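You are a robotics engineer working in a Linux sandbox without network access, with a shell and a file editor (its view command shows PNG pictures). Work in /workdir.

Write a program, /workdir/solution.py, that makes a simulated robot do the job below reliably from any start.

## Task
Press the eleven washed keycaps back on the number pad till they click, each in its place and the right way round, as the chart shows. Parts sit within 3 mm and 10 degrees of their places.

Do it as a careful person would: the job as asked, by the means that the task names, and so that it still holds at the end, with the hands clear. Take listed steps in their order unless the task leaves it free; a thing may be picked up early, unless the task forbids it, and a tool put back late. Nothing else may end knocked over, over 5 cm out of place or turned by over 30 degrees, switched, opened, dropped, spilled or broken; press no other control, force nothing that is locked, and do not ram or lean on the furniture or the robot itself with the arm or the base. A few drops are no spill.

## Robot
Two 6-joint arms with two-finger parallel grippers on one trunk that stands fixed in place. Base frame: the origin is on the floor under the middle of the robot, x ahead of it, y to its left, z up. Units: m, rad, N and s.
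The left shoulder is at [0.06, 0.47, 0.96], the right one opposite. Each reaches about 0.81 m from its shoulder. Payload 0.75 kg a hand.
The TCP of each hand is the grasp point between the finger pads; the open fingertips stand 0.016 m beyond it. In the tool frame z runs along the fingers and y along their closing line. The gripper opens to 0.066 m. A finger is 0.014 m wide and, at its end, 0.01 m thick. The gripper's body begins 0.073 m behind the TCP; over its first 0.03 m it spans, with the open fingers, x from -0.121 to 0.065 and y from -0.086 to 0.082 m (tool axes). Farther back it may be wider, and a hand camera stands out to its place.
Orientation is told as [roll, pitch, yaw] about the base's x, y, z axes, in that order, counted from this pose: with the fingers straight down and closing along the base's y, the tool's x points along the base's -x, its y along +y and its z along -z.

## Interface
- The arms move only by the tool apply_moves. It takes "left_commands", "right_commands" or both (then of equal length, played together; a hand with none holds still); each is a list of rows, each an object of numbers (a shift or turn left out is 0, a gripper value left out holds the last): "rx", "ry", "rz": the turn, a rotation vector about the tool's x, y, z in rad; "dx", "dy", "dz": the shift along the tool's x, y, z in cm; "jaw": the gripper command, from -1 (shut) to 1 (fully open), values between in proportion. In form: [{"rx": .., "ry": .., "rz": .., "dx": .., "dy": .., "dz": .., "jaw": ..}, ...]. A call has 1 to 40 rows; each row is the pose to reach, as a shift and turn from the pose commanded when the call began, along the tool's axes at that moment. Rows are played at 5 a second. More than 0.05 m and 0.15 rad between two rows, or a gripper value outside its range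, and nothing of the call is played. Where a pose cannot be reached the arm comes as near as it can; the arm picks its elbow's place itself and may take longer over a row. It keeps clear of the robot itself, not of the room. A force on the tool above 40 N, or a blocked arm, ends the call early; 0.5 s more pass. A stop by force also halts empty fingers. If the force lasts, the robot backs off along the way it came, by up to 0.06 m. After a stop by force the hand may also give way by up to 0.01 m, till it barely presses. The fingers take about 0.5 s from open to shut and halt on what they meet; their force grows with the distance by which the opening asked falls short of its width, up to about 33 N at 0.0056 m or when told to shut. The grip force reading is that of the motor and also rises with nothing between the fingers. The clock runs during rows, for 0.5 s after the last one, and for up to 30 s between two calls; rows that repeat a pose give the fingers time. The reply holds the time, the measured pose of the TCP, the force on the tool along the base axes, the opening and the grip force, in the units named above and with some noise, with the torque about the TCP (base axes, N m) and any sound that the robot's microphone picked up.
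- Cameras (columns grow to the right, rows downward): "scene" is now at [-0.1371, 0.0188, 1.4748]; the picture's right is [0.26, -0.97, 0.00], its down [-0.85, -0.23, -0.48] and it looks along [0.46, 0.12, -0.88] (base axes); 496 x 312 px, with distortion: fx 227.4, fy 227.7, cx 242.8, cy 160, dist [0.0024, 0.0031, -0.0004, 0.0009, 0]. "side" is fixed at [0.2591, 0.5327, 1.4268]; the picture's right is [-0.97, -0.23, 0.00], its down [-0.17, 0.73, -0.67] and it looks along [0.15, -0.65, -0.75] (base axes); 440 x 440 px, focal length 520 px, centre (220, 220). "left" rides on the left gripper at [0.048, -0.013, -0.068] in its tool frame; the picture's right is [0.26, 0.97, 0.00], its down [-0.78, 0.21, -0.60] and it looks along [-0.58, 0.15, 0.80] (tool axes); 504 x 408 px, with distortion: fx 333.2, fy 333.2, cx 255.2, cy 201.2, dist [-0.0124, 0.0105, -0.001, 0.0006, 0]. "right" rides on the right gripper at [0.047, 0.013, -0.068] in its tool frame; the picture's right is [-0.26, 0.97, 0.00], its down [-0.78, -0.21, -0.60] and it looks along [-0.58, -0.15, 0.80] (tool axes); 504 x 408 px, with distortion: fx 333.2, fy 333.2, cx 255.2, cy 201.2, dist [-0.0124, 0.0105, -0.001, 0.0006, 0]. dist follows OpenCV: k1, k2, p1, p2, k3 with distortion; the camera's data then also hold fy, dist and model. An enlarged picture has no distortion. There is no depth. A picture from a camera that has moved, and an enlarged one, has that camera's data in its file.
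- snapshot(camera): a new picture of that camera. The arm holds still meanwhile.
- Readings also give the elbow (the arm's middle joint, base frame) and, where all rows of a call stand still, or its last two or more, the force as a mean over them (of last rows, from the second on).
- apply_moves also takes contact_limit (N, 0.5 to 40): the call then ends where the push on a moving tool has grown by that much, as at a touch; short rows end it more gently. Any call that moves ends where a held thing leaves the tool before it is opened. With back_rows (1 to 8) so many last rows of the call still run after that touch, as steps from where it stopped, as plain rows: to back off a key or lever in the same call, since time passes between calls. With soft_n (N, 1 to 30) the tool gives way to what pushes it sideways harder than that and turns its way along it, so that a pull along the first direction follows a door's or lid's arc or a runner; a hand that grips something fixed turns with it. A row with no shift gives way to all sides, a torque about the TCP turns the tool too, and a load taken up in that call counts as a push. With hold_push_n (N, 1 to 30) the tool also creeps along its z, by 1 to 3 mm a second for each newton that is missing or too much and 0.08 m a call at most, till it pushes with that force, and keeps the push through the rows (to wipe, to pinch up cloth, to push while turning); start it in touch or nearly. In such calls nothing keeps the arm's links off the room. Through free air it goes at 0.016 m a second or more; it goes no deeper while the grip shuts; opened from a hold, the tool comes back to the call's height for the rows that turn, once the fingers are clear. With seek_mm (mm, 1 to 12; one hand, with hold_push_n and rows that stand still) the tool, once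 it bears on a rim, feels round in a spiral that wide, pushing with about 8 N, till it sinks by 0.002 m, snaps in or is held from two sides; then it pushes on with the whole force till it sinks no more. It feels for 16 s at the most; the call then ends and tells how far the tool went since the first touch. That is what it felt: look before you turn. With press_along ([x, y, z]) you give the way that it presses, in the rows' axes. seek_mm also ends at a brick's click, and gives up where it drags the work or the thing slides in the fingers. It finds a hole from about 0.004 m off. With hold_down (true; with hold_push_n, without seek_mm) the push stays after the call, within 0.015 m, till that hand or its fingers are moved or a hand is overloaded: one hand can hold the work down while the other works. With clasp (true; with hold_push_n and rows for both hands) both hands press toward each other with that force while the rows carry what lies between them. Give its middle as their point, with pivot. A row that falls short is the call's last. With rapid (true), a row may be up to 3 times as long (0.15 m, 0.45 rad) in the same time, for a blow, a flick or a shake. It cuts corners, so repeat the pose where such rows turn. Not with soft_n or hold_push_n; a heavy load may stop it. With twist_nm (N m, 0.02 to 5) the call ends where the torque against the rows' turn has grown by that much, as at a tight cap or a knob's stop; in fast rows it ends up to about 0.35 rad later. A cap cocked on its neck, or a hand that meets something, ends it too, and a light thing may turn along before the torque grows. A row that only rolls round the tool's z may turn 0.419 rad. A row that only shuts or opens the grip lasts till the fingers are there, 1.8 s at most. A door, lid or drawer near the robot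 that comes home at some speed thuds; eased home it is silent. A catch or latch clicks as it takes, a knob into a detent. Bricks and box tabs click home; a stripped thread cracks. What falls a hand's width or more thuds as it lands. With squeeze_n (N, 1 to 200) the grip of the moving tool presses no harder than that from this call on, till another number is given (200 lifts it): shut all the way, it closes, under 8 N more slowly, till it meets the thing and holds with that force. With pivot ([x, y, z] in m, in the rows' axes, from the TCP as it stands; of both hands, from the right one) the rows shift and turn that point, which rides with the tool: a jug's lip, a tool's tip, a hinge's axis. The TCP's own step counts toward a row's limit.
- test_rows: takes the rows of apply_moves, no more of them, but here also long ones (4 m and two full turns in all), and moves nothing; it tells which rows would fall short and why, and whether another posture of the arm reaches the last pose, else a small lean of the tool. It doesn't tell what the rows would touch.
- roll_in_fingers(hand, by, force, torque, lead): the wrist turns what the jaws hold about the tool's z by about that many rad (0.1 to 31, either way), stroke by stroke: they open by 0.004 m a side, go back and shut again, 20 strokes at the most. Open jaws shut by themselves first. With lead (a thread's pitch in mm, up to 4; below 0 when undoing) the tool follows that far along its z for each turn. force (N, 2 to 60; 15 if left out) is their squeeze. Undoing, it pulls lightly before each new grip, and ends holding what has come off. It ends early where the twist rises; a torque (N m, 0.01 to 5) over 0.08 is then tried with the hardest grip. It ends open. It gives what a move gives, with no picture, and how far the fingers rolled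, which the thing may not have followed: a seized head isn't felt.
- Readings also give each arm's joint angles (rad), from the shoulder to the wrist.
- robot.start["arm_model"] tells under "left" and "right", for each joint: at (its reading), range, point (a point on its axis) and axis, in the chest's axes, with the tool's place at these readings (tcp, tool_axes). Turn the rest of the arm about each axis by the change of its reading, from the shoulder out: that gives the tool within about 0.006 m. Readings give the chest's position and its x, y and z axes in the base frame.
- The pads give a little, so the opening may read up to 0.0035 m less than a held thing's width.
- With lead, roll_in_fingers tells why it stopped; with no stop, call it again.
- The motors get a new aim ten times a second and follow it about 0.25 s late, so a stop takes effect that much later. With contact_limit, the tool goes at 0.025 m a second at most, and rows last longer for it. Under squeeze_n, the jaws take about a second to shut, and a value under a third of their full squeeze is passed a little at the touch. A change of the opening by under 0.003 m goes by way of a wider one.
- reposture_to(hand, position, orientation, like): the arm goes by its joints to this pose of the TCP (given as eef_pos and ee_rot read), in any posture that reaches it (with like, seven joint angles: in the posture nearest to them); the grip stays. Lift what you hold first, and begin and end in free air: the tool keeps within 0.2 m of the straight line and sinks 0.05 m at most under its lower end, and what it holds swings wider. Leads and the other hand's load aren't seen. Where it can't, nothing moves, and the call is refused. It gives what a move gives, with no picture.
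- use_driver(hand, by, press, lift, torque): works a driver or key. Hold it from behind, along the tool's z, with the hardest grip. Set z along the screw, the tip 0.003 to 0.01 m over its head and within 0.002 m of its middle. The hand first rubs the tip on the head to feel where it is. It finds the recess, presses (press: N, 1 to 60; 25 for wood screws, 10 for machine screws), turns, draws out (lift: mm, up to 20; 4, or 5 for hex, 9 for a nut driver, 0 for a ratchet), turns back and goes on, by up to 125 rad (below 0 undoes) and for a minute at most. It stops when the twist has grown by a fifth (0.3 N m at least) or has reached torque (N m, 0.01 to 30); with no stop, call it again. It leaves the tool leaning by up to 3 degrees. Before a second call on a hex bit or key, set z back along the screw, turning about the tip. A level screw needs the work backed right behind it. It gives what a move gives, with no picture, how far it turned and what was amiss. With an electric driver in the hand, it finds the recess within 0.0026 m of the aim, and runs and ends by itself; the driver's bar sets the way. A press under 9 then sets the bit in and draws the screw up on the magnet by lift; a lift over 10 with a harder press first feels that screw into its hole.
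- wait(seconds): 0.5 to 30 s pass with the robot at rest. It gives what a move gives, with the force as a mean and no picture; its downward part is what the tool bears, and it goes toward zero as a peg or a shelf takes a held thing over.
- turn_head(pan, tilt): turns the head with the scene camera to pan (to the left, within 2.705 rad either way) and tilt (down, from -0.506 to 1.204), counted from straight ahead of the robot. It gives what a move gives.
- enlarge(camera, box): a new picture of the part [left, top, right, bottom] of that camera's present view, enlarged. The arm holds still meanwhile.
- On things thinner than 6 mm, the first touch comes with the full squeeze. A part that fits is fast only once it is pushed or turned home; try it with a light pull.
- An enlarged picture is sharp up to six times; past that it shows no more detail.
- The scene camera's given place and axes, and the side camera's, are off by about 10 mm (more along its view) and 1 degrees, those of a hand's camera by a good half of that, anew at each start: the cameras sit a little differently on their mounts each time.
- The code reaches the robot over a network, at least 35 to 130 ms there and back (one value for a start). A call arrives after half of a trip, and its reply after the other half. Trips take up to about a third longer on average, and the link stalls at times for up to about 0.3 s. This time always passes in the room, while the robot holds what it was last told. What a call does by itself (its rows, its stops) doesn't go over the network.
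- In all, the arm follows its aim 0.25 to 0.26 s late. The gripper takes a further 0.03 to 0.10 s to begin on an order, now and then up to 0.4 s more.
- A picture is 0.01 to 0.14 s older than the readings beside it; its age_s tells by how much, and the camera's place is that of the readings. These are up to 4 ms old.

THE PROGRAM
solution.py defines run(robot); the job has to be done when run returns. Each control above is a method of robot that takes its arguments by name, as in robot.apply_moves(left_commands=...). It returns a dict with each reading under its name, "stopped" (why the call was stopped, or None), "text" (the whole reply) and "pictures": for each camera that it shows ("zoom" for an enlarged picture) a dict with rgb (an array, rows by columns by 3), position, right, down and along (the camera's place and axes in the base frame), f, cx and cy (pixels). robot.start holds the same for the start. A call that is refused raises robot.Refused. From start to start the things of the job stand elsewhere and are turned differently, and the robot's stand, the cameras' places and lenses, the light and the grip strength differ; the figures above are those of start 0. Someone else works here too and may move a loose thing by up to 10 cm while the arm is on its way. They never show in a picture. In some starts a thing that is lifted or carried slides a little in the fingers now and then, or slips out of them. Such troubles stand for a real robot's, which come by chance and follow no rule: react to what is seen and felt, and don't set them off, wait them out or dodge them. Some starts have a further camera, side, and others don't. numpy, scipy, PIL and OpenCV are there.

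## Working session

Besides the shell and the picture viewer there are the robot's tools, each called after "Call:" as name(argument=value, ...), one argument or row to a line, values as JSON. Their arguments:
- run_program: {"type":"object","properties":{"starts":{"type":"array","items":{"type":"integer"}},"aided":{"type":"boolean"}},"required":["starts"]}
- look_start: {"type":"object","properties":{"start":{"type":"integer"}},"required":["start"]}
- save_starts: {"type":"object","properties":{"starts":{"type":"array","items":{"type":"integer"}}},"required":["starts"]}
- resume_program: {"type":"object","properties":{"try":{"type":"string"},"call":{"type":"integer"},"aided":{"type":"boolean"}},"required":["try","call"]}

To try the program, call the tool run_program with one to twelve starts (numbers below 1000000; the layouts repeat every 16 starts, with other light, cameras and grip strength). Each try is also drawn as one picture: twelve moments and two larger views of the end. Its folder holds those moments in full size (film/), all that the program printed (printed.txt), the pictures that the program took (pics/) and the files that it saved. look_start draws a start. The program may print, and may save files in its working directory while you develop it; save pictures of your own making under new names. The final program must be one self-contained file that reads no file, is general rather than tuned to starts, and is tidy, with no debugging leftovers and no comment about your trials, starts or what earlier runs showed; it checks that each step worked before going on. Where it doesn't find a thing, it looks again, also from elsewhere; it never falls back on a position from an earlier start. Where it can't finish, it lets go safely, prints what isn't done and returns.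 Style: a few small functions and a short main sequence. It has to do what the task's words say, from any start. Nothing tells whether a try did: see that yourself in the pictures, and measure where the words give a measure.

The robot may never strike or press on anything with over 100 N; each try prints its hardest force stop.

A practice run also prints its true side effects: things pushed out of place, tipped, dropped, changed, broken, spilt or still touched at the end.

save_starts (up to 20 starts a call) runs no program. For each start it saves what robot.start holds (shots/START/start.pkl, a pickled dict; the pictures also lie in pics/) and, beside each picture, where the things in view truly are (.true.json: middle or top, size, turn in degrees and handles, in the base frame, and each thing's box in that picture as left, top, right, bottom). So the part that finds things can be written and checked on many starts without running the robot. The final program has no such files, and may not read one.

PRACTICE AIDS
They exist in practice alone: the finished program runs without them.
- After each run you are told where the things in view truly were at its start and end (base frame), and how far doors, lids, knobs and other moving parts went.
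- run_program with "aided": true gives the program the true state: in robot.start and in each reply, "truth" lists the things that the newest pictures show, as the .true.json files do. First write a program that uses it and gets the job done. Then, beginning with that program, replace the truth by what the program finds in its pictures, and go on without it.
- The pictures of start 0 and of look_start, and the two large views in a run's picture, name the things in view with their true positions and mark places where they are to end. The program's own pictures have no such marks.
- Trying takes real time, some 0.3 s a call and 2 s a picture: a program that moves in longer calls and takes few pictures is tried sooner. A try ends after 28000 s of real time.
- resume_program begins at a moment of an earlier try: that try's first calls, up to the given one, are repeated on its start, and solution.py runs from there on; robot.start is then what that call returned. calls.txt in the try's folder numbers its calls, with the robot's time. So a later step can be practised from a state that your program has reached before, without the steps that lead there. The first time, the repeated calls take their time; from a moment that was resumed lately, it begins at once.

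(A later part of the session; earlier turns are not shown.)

View /workdir/out/h.png

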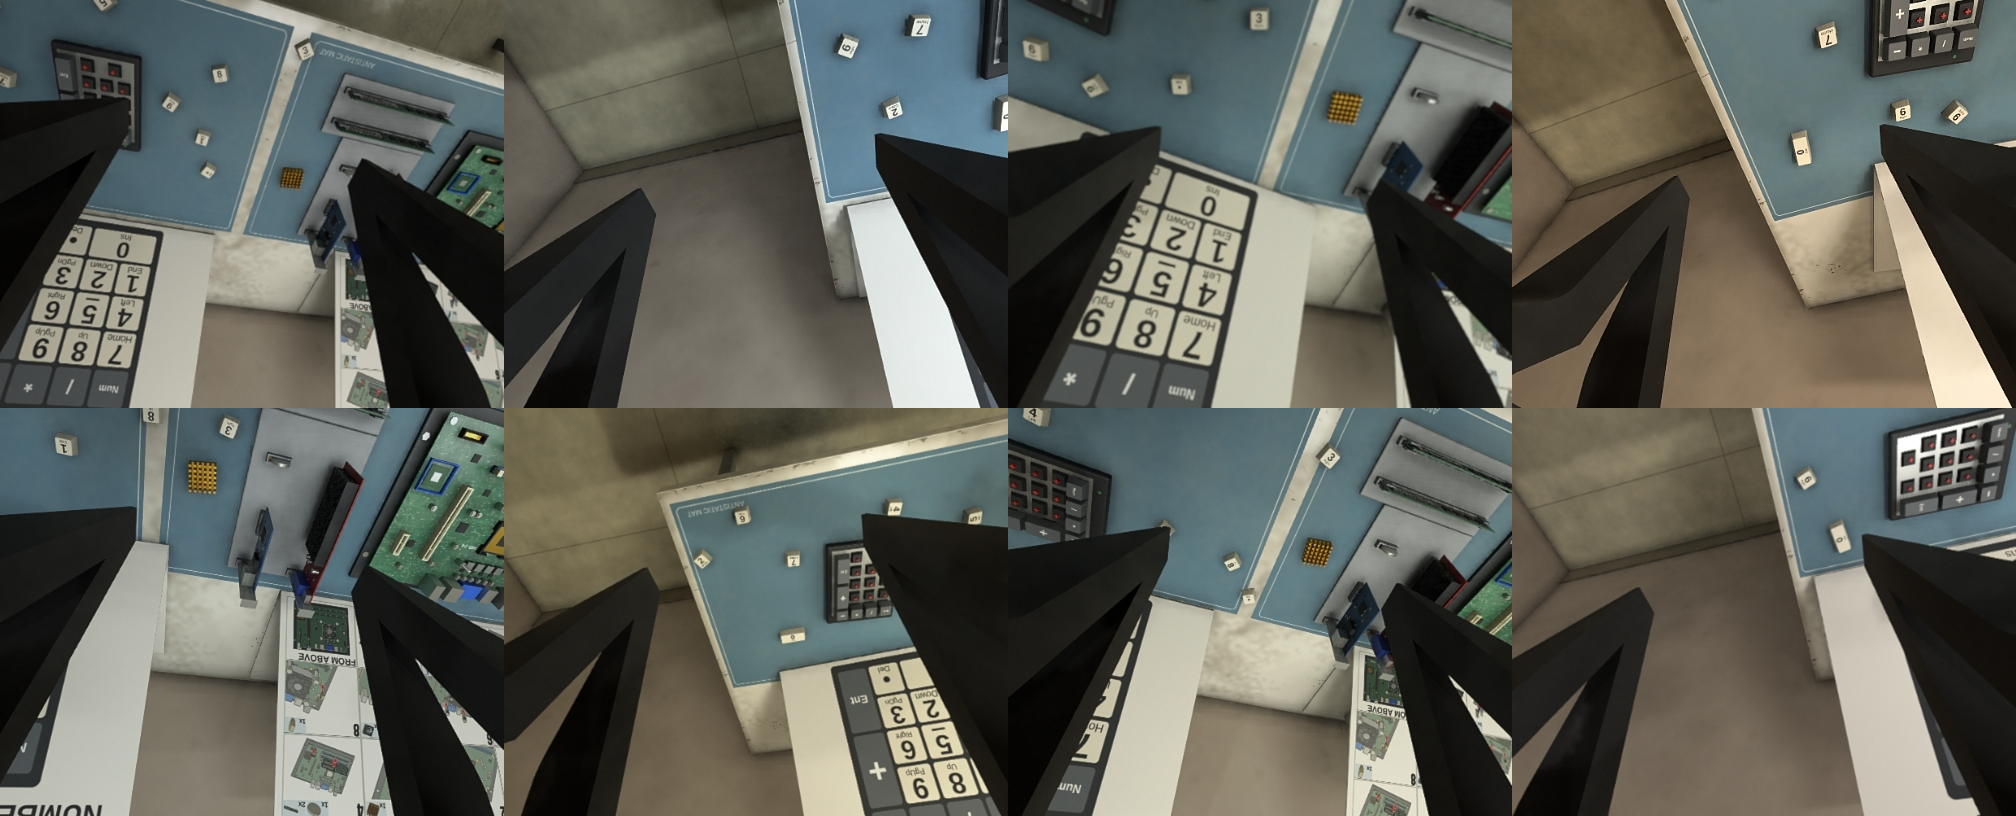

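View /workdir/out/s.png

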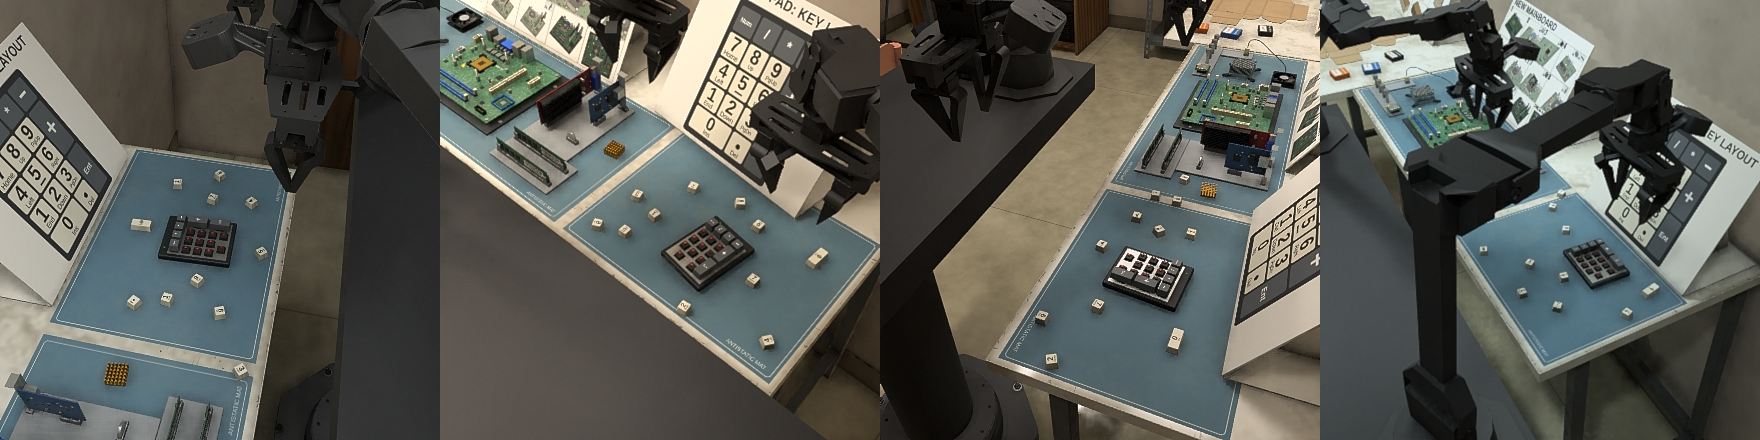

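```bash
cd /workdir; cat > dev/lib0.py <<'E'
import numpy as np, cv2, pickle, time, os
from scipy.spatial.transform import Rotation as Rot
np.set_printoptions(precision=4, suppress=True, linewidth=200)
R0=np.diag([-1.,1.,-1.])
def rpy(r,p,y): return Rot.from_euler('xyz',[r,p,y]).as_matrix()@R0
LOG=[]
class Arm:
    def __init__(s,robot,side):
        s.robot=robot; s.side=side; s.take(robot.start); s.jaw=1.
    def take(s,r):
        s.r=r; s.p=np.array(r[s.side+'_eef_pos']); s.R=rpy(*r[s.side+'_ee_rot'])
        s.f=np.array(r[s.side+'_ft_force']); s.w=r[s.side+'_width']; s.q=np.array(r[s.side+'_joint angles'])
    def rows(s,d,w,n,jaw=None,hold=0):
        rows=[]
        for i in range(1,n+1+hold):
            a=min(i/n,1)
            row=dict(zip(('dx','dy','dz','rx','ry','rz'),[float(v) for v in np.r_[d*100*a,w*a]]))
            if jaw is not None: row['jaw']=jaw
            rows.append(row)
        return rows
    def play(s,rows,**k):
        r=s.robot.apply_moves(**{s.side+'_commands':rows},**k); s.take(r); LOG.append(('move',rows,k,r)); return r
    def shift(s,d,w=(0,0,0),n=None,jaw=None,hold=0,**k):
        d=s.R.T@np.array(d,float); w=s.R.T@np.array(w,float)
        if n is None: n=int(max(1,np.ceil(np.linalg.norm(d)/.03),np.ceil(np.linalg.norm(w)/.13)))
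        return s.play(s.rows(d,w,n,jaw,hold),**k)
    def goto(s,p,R,**k):
        return s.shift(np.array(p)-s.p,Rot.from_matrix(R@s.R.T).as_rotvec(),**k)
    def say(s,tag=''):
        r=s.r
        print(tag,'t',r['t'],s.side,'p',s.p,'rot',r[s.side+'_ee_rot'],'f',s.f,'w',s.w,'gf',r[s.side+'_finger_force'],'stop',r['stopped'])
def snap(robot,cam,tag=None):
    r=robot.snapshot(camera=cam); LOG.append(('snap',tag,cam,r)); return r['pictures'][cam]
def zoom(robot,cam,box,tag=None):
    r=robot.enlarge(camera=cam,box=[int(b) for b in box]); LOG.append(('zoom',tag,cam,r)); return r['pictures']['zoom']
def dump():
    pickle.dump(LOG,open('log.pkl','wb'))
def thing(r,name):
    return [t for t in r['truth'] if t['name'].startswith(name)][0]
E
cat > dev/e1.py <<'E'
def run(robot):
    print(os.getcwd(), os.path.exists('/workdir/dev'))
    print(type(robot.start['truth']), str(robot.start['truth'])[:600])
    L=Arm(robot,'left'); A=Arm(robot,'right')
    r=L.goto([.3,.35,1.08],rpy(0,0,0)); print(r['text'], list(r.keys()), list(r['pictures']))
    r=robot.enlarge(camera='scene',box=[220,90,350,180]); print(r['text'], list(r.keys()), {k:(v.shape if k=='rgb' else v) for k,v in r['pictures']['zoom'].items()})
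    for z in (.95,.87,.82):
        for i in range(2):
            A.goto([.41,-.018,z],rpy(0,0,0)); A.say()
        p=snap(robot,'right')
    zoom(robot,'right',[150,0,400,200])
    zoom(robot,'right',[220,60,320,160])
    A.shift([0,0,0],jaw=-1,hold=3); A.say()
    snap(robot,'right')
    zoom(robot,'right',[200,100,320,220])
    zoom(robot,'side',[140,150,280,290])
    A.shift([0,0,0],jaw=-.3,hold=3); A.say()
    snap(robot,'right')
    A.goto([.41,-.121,.80],rpy(0,0,0)); A.say()
    A.goto([.41,-.121,.80],rpy(0,0,0)); A.say()
    snap(robot,'right')
    zoom(robot,'right',[180,50,340,210])
    dump()
E
cat dev/lib0.py dev/e1.py > solution.py
```

```text
(no output)
```

Call:
run_program(
  starts=[0],
  aided=true,
)

```text
start 0: the program ran to its end; ended at 16 s after 23 calls; force stops 0; side effects: none; picture: runs/002_start0/film.png
truly, at the start (base frame, m): number pad middle [0.416, -0.018, 0.754], turned -87.0 degrees; nine keycap middle [0.398, 0.062, 0.746], turned -115.0 degrees; eight keycap middle [0.35, 0.112, 0.746], turned 112.0 degrees; seven keycap middle [0.414, -0.121, 0.746], turned -104.0 degrees; six keycap middle [0.415, -0.185, 0.746], turned 147.0 degrees; five keycap middle [0.307, -0.015, 0.746], turned -46.0 degrees; four keycap middle [0.343, -0.127, 0.746], turned -34.0 degrees; three keycap middle [0.301, 0.198, 0.746], turned 132.0 degrees; two keycap middle [0.487, -0.146, 0.746], turned -79.0 degrees; one keycap middle [0.435, 0.106, 0.746], turned -97.0 degrees; point keycap middle [0.483, 0.122, 0.746], turned 156.0 degrees; zero keycap middle [0.521, -0.032, 0.746], turned -176.0 degrees; new memory stick middle [0.33, 0.33, 0.763], turned -90.0 degrees; new memory stick middle [0.37, 0.33, 0.763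], turned -90.0 degrees; small gold heatsink middle [0.468, 0.24, 0.747], turned -82.0 degrees; new clock cell middle [0.433, 0.314, 0.758], turned -90.0 degrees
truly, at the end (base frame, m): number pad middle [0.416, -0.018, 0.754], turned -87.0 degrees; nine keycap middle [0.398, 0.062, 0.746], turned -115.0 degrees; eight keycap middle [0.35, 0.112, 0.746], turned 112.0 degrees; seven keycap middle [0.414, -0.121, 0.746], turned -104.0 degrees; six keycap middle [0.415, -0.185, 0.746], turned 147.0 degrees; five keycap middle [0.307, -0.015, 0.746], turned -46.0 degrees; four keycap middle [0.343, -0.127, 0.746], turned -34.0 degrees; three keycap middle [0.301, 0.198, 0.746], turned 132.0 degrees; two keycap middle [0.487, -0.146, 0.746], turned -79.0 degrees; one keycap middle [0.435, 0.106, 0.746], turned -97.0 degrees; point keycap middle [0.483, 0.122, 0.746], turned 156.0 degrees; zero keycap middle [0.521, -0.032, 0.746], turned -176.0 degrees; key layout chart middle [0.7, -0.025, 0.873], turned -90.0 degrees; new memory stick middle [0.33, 0.33, 0.763], turned -90.0 degrees; new memory stick middle [0.37, 0.33, 0.763], turned -90.0 degrees; red graphics card middle [0.49, 0.373, 0.786], turned -90.0 degrees
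.291, 0.0, 1.812, 0.009, 1.62, 0.468]
left_elbow: [0.0316, 0.4827, 1.2643]
right_eef_pos: [0.3788, -0.252, 1.0236]
right_ee_rot: [-0.01, 0.018, 0.004]
right_ft_force: [0.2, 1.1, 0.1]
right_torque: [-0.01, -0.02, -0.05]
right_width: 0.0658
right_finger_force: 0.0
right_joint angles: [0.599, 0.11, 0.0, 1.557, 0.002, 1.497, 0.595]
right_elbow: [0.1337, -0.4159, 1.2524]
left joints allow a turn about the tool's z of: [3.491, -2.443]
chest position: [0.0001, 0.0001, 0.9601]
chest axes: [[1.0, 0.0, 0.0], [0.0, 1.0, 0.0], [0.0, 0.0, 1.0]]
head pan, tilt: [0.264, 1.07] ['stopped', 'text', 't', 'left_eef_pos', 'left_ee_rot', 'left_ft_force', 'left_torque', 'left_width', 'left_finger_force', 'left_joint angles', 'left_elbow', 'right_eef_pos', 'right_ee_rot', 'right_ft_force', 'right_torque', 'right_width', 'right_finger_force', 'right_joint angles', 'right_elbow', "left joints allow a turn about the tool's z of", 'chest position', 'chest axes', 'head pan, tilt', 'truth', 'pictures'] []
3.47 times; it has an f, cx and cy of its own ['stopped', 'text', '3.47 times; it has an f, cx and cy of its own', 'truth', 'pictures'] {'position': array([-0.1371,  0.0188,  1.4748]), 'right': array([ 0.2601, -0.9656,  0.    ]), 'down': array([-0.8469, -0.2281, -0.4804]), 'along': array([ 0.4639,  0.125 , -0.8771]), 'f': 788.8, 'cx': 102.0, 'cy': 242.2, 'age_s': 0.046, 'rgb': (312, 496, 3)}
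 t 5.0 right p [ 0.4126 -0.021   0.9484] rot [-0.014, 0.009, 0.0] f [-4.7 -5.3 -1.9] w 0.0658 gf 0.1 stop None
 t 5.8 right p [ 0.4127 -0.0176  0.9394] rot [-0.007, 0.0, 0.0] f [7.5 8.9 0.9] w 0.0658 gf 0.1 stop None
 t 7.1 right p [ 0.4097 -0.0171  0.8705] rot [-0.002, 0.002, -0.002] f [ 7.9  9.7 -1.1] w 0.0658 gf 0.1 stop None
 t 7.9 right p [ 0.4095 -0.0173  0.869 ] rot [-0.002, 0.002, -0.002] f [ 8.4 10.4 -0.4] w 0.0658 gf 0.1 stop None
 t 9.0 right p [ 0.4122 -0.0147  0.8388] rot [0.024, -0.024, 0.0] f [-0.2  1.   2. ] w 0.0658 gf 0.1 stop None
 t 9.8 right p [ 0.4081 -0.019   0.8163] rot [-0.007, 0.002, 0.0] f [-3.1 -3.3  1. ] w 0.0658 gf 0.0 stop None
 t 11.9 right p [ 0.4072 -0.0175  0.816 ] rot [0.0, 0.007, -0.002] f [-2.4 -1.7  0.8] w 0.0001 gf 25.1 stop None
 t 13.8 right p [ 0.4073 -0.0177  0.8157] rot [-0.001, 0.005, 0.0] f [0.8 0.8 2.3] w 0.023 gf 0.1 stop None
 t 15.4 right p [ 0.4074 -0.1207  0.7904] rot [-0.014, 0.019, 0.003] f [ 4.8  5.1 -2.1] w 0.023 gf 0.0 stop None
 t 16.2 right p [ 0.4093 -0.1201  0.7999] rot [0.004, -0.004, 0.007] f [ 4.6  5.  -1.5] w 0.023 gf 0.2 stop None
```

```bash
cd /workdir; ls -R runs/002_start0; head -c 1500 runs/002_start0/printed.txt; cat runs/002_start0/calls.txt
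```

```text
runs/002_start0:
calls.txt
film
film.png
log.pkl
pics
printed.txt
solution.py

runs/002_start0/film:
00_0s.png
01_0s.png
02_6s.png
03_6s.png
04_6s.png
05_6s.png
06_12s.png
07_12s.png
08_12s.png
09_12s.png
10_16s.png
11_16s.png

runs/002_start0/pics:
000_left.json
000_left.png
000_right.json
000_right.png
000_scene.json
000_scene.png
000_side.json
000_side.png
002_zoom.json
002_zoom.png
006_right.json
006_right.png
009_right.json
009_right.png
012_right.json
012_right.png
013_zoom.json
013_zoom.png
014_zoom.json
014_zoom.png
017_right.json
017_right.png
018_zoom.json
018_zoom.png
019_zoom.json
019_zoom.png
021_right.json
021_right.png
024_right.json
024_right.png
025_zoom.json
025_zoom.png
/workdir/runs/002_start0 True
<class 'list'> [{'name': 'number pad', 'centre': [0.416, -0.018, 0.754], 'size': [0.092, 0.12, 0.029], 'yaw': -87.0, 'tilt': 0, 'foot_top_z': [0.74, 0.769]}, {'name': 'nine keycap', 'centre': [0.398, 0.062, 0.746], 'size': [0.018, 0.018, 0.012], 'yaw': -115.0, 'tilt': 0, 'foot_top_z': [0.74, 0.751]}, {'name': 'eight keycap', 'centre': [0.35, 0.112, 0.746], 'size': [0.018, 0.018, 0.012], 'yaw': 112.0, 'tilt': 0, 'foot_top_z': [0.74, 0.751]}, {'name': 'seven keycap', 'centre': [0.414, -0.121, 0.746], 'size': [0.018, 0.018, 0.012], 'yaw': -104.0, 'tilt': 0, 'foot_top_z': [0.74, 0.751]}, {'name': 'six keycap', '
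t: 2.5
left_eef_pos: [0.3017, 0.3477, 1.0799]
left_ee_rot: [-0.009, 0.001, 0.005]
left_ft_force: [3.2, -2.2, 2.6]
left_torque: [-0.02, -0.05, 0.1]
left_width: 0.066
left_finger_force: 0.1
left_joint angles: [0.463, -0.291, 0.0, 1.812, 0.009, 1.62, 0.468]
left_elbow: [0.0316, 0.4827, 1.2643]
right_eef_pos: [0.3788, -0.252, 1.0236]
right_ee_rot: [-0.01, 0.018, 0.004]
right_ft_force: [0.2, 1.1, 0.1]
right_torque: [-0.01, -0.02, -0.05]
right_width: 0.0658
right_finger_force: 0.0
right_joint angles: [0.599, 0.11, 0.0, 1.557, 0.002, 1.497, 0.595]
right_elbow: [0.1337, -0.4159, 1.2524]
left joints allow a turn about the tool's z of: [3.491, -2.443]
chest position: [0.0001, 0.0001, 0.9601]
chest axes: [[1.0, 0.0, 0.0], [0.0, 1.0, 0.0], [0.0, 0.0, 1.0]]
head pan, tilt: [0.264, 1.07] ['stopped', 'text', 't', 'left_eef_pos', 'left_ee_rot', 'left_ft_forc1 2.5 s apply_moves
2 2.5 s enlarge
3 5.0 s apply_moves
4 5.8 s apply_moves
5 5.9 s snapshot
6 7.1 s apply_moves
7 7.9 s apply_moves
8 8.0 s snapshot
9 9.0 s apply_moves
10 9.8 s apply_moves
11 9.9 s snapshot
12 10.0 s enlarge
13 10.1 s enlarge
14 11.9 s apply_moves
15 12.0 s snapshot
16 12.1 s enlarge
17 12.2 s enlarge
18 13.8 s apply_moves
19 13.9 s snapshot
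20 15.4 s apply_moves
21 16.2 s apply_moves
22 16.3 s snapshot
23 16.4 s enlarge
```

View /workdir/runs/002_start0/film.png

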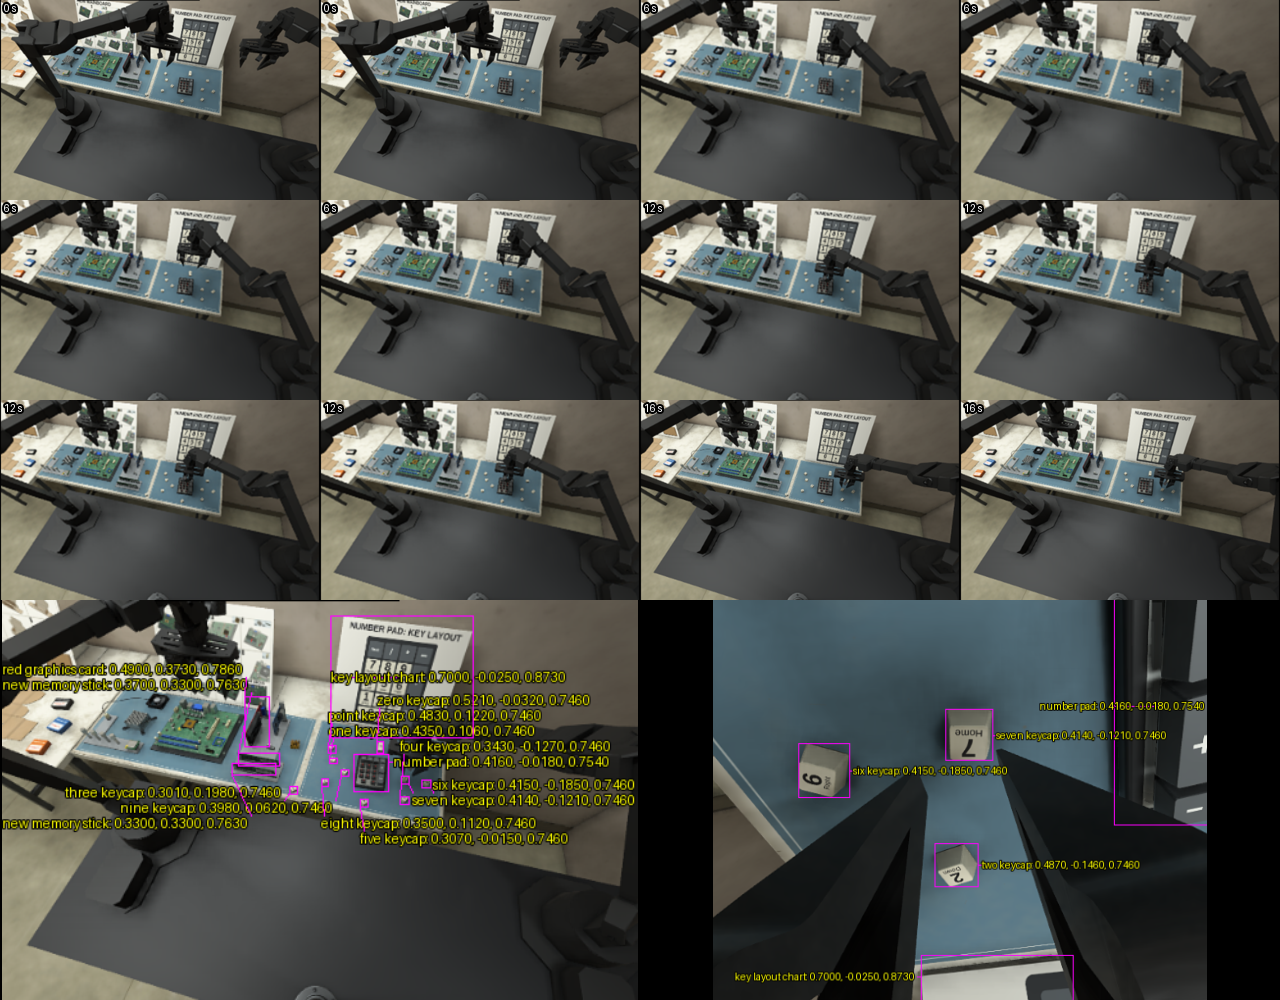

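```bash
cd /workdir; cat > dev/mont.py <<'E'
import sys,cv2,numpy as np
def mont(ims,cols,labels=None):
    H=max(i.shape[0] for i in ims); W=max(i.shape[1] for i in ims)
    rows=(len(ims)+cols-1)//cols
    out=np.zeros((H*rows,W*cols,3),np.uint8)
    for k,i in enumerate(ims):
        if i.ndim==2: i=cv2.cvtColor(i,cv2.COLOR_GRAY2BGR)
        y,x=k//cols*H,k%cols*W
        out[y:y+i.shape[0],x:x+i.shape[1]]=i
        if labels: cv2.putText(out,str(labels[k]),(x+3,y+14),0,.45,(0,255,255),1)
    return out
if __name__=='__main__':
    cv2.imwrite(sys.argv[1],mont([cv2.imread(f) for f in sys.argv[3:]],int(sys.argv[2]),[f.split('/')[-1] for f in sys.argv[3:]]))
E
cd runs/002_start0/pics; python3 /workdir/dev/mont.py /workdir/out/m.png 4 002_zoom.png 006*png 009*png 01*png 02*png; cat 013_zoom.json 014_zoom.json
```

```text
{"position": [0.361, -0.0064, 0.8839], "right": [0.2573, 0.9663, -0.0066], "down": [0.7768, -0.2028, 0.5961], "along": [0.5747, -0.1585, -0.8029], "f": 670.1, "cx": 212.3, "cy": 408.0, "age_s": 0.02}{"position": [0.361, -0.0064, 0.8838], "right": [0.2573, 0.9663, -0.0066], "down": [0.7768, -0.2028, 0.5961], "along": [0.5747, -0.1585, -0.8029], "f": 1358.3, "cx": 191.6, "cy": 576.0, "age_s": 0.029}
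```

View /workdir/out/m.png

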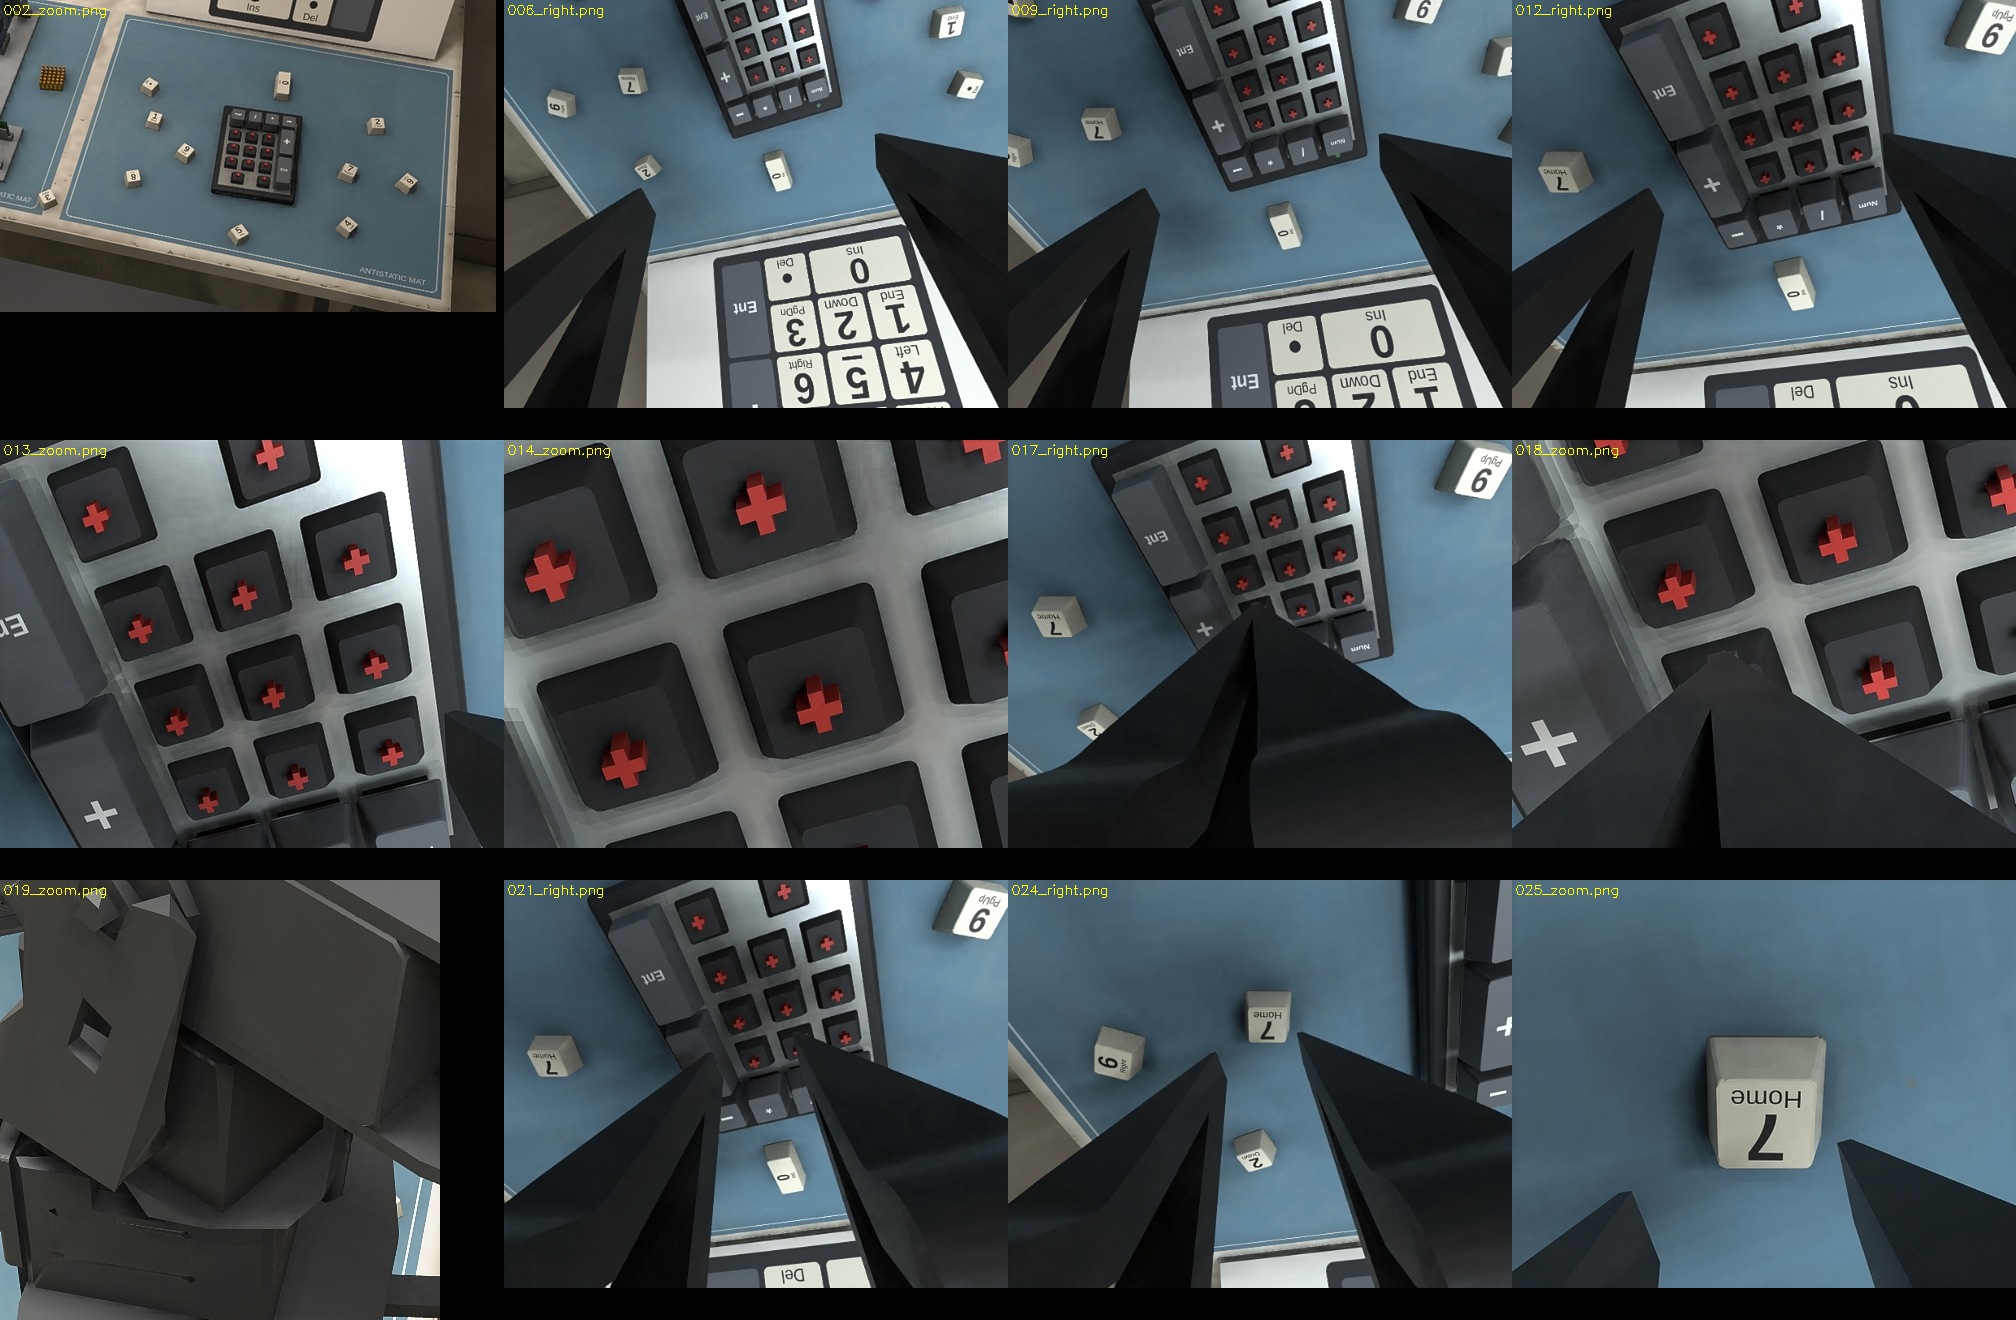

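```bash
cd /workdir; cat > dev/e2.py <<'E'
def run(robot):
    L=Arm(robot,'left'); A=Arm(robot,'right')
    r=L.goto([.3,.35,1.08],rpy(0,0,0))
    A.goto([.41,-.018,.83],rpy(0,0,0)); 
    p0=np.array([.41,-.018,.83]); c=np.zeros(3)
    def rep(tag): print(f'{tag:10s} t {A.r["t"]:5.1f} cmd',np.round(c*1000,1),'meas',np.round((A.p-p0)*1000,1),'rot',A.r['right_ee_rot'],'f',A.f,'q',A.q)
    rep('arrive')
    for i in range(3):
        r=robot.wait(seconds=.5); A.take(r); LOG.append(('wait',0,0,r)); rep('wait')
    for i in range(3):
        A.shift([0,0,0]); rep('zero')
    def raw(d,**k):
        nonlocal c
        d=np.array(d,float)/1000; c=c+d
        A.play(A.rows(R0@d,np.zeros(3),1),**k); rep('step')
    for ax in (2,0,1):
        e=np.eye(3)[ax]
        for i in range(6): raw(e*1)
        for i in range(12): raw(-e*1)
        for i in range(6): raw(e*1)
        print()
    dump()
E
cat dev/lib0.py dev/e2.py > solution.py
```

```text
(no output)
```

Call:
run_program(
  starts=[0],
  aided=true,
)

```text
start 0: the program ran to its end; ended at 69 s after 80 calls; force stops 0; side effects: none; picture: runs/003_start0/film.png
truly, at the start (base frame, m): number pad middle [0.416, -0.018, 0.754], turned -87.0 degrees; nine keycap middle [0.398, 0.062, 0.746], turned -115.0 degrees; eight keycap middle [0.35, 0.112, 0.746], turned 112.0 degrees; seven keycap middle [0.414, -0.121, 0.746], turned -104.0 degrees; six keycap middle [0.415, -0.185, 0.746], turned 147.0 degrees; five keycap middle [0.307, -0.015, 0.746], turned -46.0 degrees; four keycap middle [0.343, -0.127, 0.746], turned -34.0 degrees; three keycap middle [0.301, 0.198, 0.746], turned 132.0 degrees; two keycap middle [0.487, -0.146, 0.746], turned -79.0 degrees; one keycap middle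 [0.435, 0.106, 0.746], turned -97.0 degrees; point keycap middle [0.483, 0.122, 0.746], turned 156.0 degrees; zero keycap middle [0.521, -0.032, 0.746], turned -176.0 degrees; new memory stick middle [0.33, 0.33, 0.763], turned -90.0 degrees; new memory stick middle [0.37, 0.33, 0.763], turned -90.0 degrees; small gold heatsink middle [0.468, 0.24, 0.747], turned -82.0 degrees; new clock cell middle [0.433, 0.314, 0.758], turned -90.0 degrees
truly, at the end (base frame, m): number pad middle [0.416, -0.018, 0.754], turned -87.0 degrees; nine keycap middle [0.398, 0.062, 0.746], turned -115.0 degrees; eight keycap middle [0.35, 0.112, 0.746], turned 112.0 degrees; seven keycap middle [0.414, -0.121, 0.746], turned -104.0 degrees; six keycap middle [0.415, -0.185, 0.746], turned 147.0 degrees; five keycap middle [0.307, -0.015, 0.746], turned -46.0 degrees; four keycap middle [0.343, -0.127, 0.746], turned -34.0 degrees; three keycap middle [0.301, 0.198, 0.746], turned 132.0 degrees; two keycap middle [0.487, -0.146, 0.746], turned -79.0 degrees; one keycap middle [0.435, 0.106, 0.746], turned -97.0 degrees; point keycap middle [0.483, 0.122, 0.746], turned 156.0 degrees; zero keycap middle [0.521, -0.032, 0.746], turned -176.0 degrees; small gold heatsink middle [0.468, 0.24, 0.747], turned -82.0 degrees; key layout chart middle [0.7, -0.025, 0.873], turned -90.0 degrees; new memory stick middle [0.33, 0.33, 0.763], turned -90.0 degrees; new memory stick middle [0.37, 0.33, 0.763], turned -90.0 degrees
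s [ 2.6  2.9 -2.9] rot [-0.007, 0.0, -0.003] f [3.7 4.6 0.6] q [ 0.913  0.972  0.     0.775 -0.005  1.4    0.916]
step       t  57.5 cmd [0. 2. 0.] meas [ 1.7  1.7 -5.9] rot [-0.011, 0.001, -0.004] f [4.1 5.9 0. ] q [ 0.913  0.972  0.     0.785 -0.005  1.395  0.916]
step       t  58.3 cmd [0. 1. 0.] meas [ 1.2  0.7 -8.1] rot [-0.014, 0.005, -0.003] f [ 5.3  7.  -1.2] q [ 0.913  0.972  0.     0.794 -0.005  1.391  0.916]
step       t  59.1 cmd [0. 0. 0.] meas [ 0.7  0.2 -9.5] rot [-0.016, 0.005, -0.003] f [ 5.7  8.6 -1.3] q [ 0.913  0.972  0.     0.798 -0.005  1.389  0.916]
step       t  59.9 cmd [ 0. -1.  0.] meas [  0.3  -0.3 -10.2] rot [-0.017, 0.007, -0.003] f [ 6.1  8.4 -1.1] q [ 0.913  0.972  0.     0.799 -0.005  1.388  0.916]
step       t  60.7 cmd [ 0. -2.  0.] meas [ -1.   -2.  -13.1] rot [-0.022, 0.01, -0.004] f [ 7.4 10.3 -2. ] q [ 0.913  0.97   0.     0.815 -0.005  1.379  0.916]
step       t  61.5 cmd [ 0. -3.  0.] meas [ -1.2  -2.4 -13.2] rot [-0.022, 0.009, -0.002] f [ 6.7  9.3 -2.8] q [ 0.913  0.967  0.     0.822 -0.005  1.375  0.915]
step       t  62.3 cmd [ 0. -4.  0.] meas [ -1.7  -3.3 -13. ] rot [-0.022, 0.009, -0.002] f [ 6.7  9.5 -1.8] q [ 0.913  0.96   0.     0.834 -0.005  1.37   0.915]
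step       t  63.0 cmd [ 0. -5.  0.] meas [ -2.3  -4.6 -12.2] rot [-0.022, 0.01, -0.002] f [ 7.7  9.8 -2.5] q [ 0.911  0.953  0.     0.846 -0.005  1.367  0.913]
step       t  64.0 cmd [ 0. -6.  0.] meas [ -2.5  -5.7 -11.8] rot [-0.022, 0.009, -0.002] f [ 6.8  8.8 -1.7] q [ 0.911  0.946  0.     0.857 -0.005  1.361  0.913]
step       t  64.8 cmd [ 0. -5.  0.] meas [ -2.6  -5.9 -11.7] rot [-0.022, 0.01, -0.002] f [ 2.1  3.1 -1.6] q [ 0.911  0.946  0.     0.857 -0.005  1.361  0.913]
step       t  65.5 cmd [ 0. -4.  0.] meas [-2.4 -5.6 -9.9] rot [-0.022, 0.01, -0.002] f [-3.  -2.5 -1.9] q [ 0.911  0.946  0.     0.852 -0.005  1.368  0.913]
step       t  66.4 cmd [ 0. -3.  0.] meas [-1.6 -4.7 -7.9] rot [-0.019, 0.007, -0.002] f [-2.3 -4.3 -1.1] q [ 0.911  0.946  0.     0.846 -0.005  1.37   0.913]
step       t  67.2 cmd [ 0. -2.  0.] meas [-0.8 -3.8 -5.9] rot [-0.016, 0.005, -0.002] f [-4.7 -6.  -1.3] q [ 0.911  0.946  0.     0.84  -0.005  1.374  0.913]
step       t  67.9 cmd [ 0. -1.  0.] meas [-0.3 -2.8 -4.2] rot [-0.012, 0.004, -0.002] f [-5.  -7.1  0. ] q [ 0.911  0.946  0.     0.833 -0.005  1.375  0.913]
step       t  68.7 cmd [0. 0. 0.] meas [ 1.  -1.3 -0.5] rot [-0.009, 0.0, -0.002] f [-5.4 -7.9  0. ] q [ 0.911  0.946  0.     0.82  -0.005  1.382  0.913]
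```

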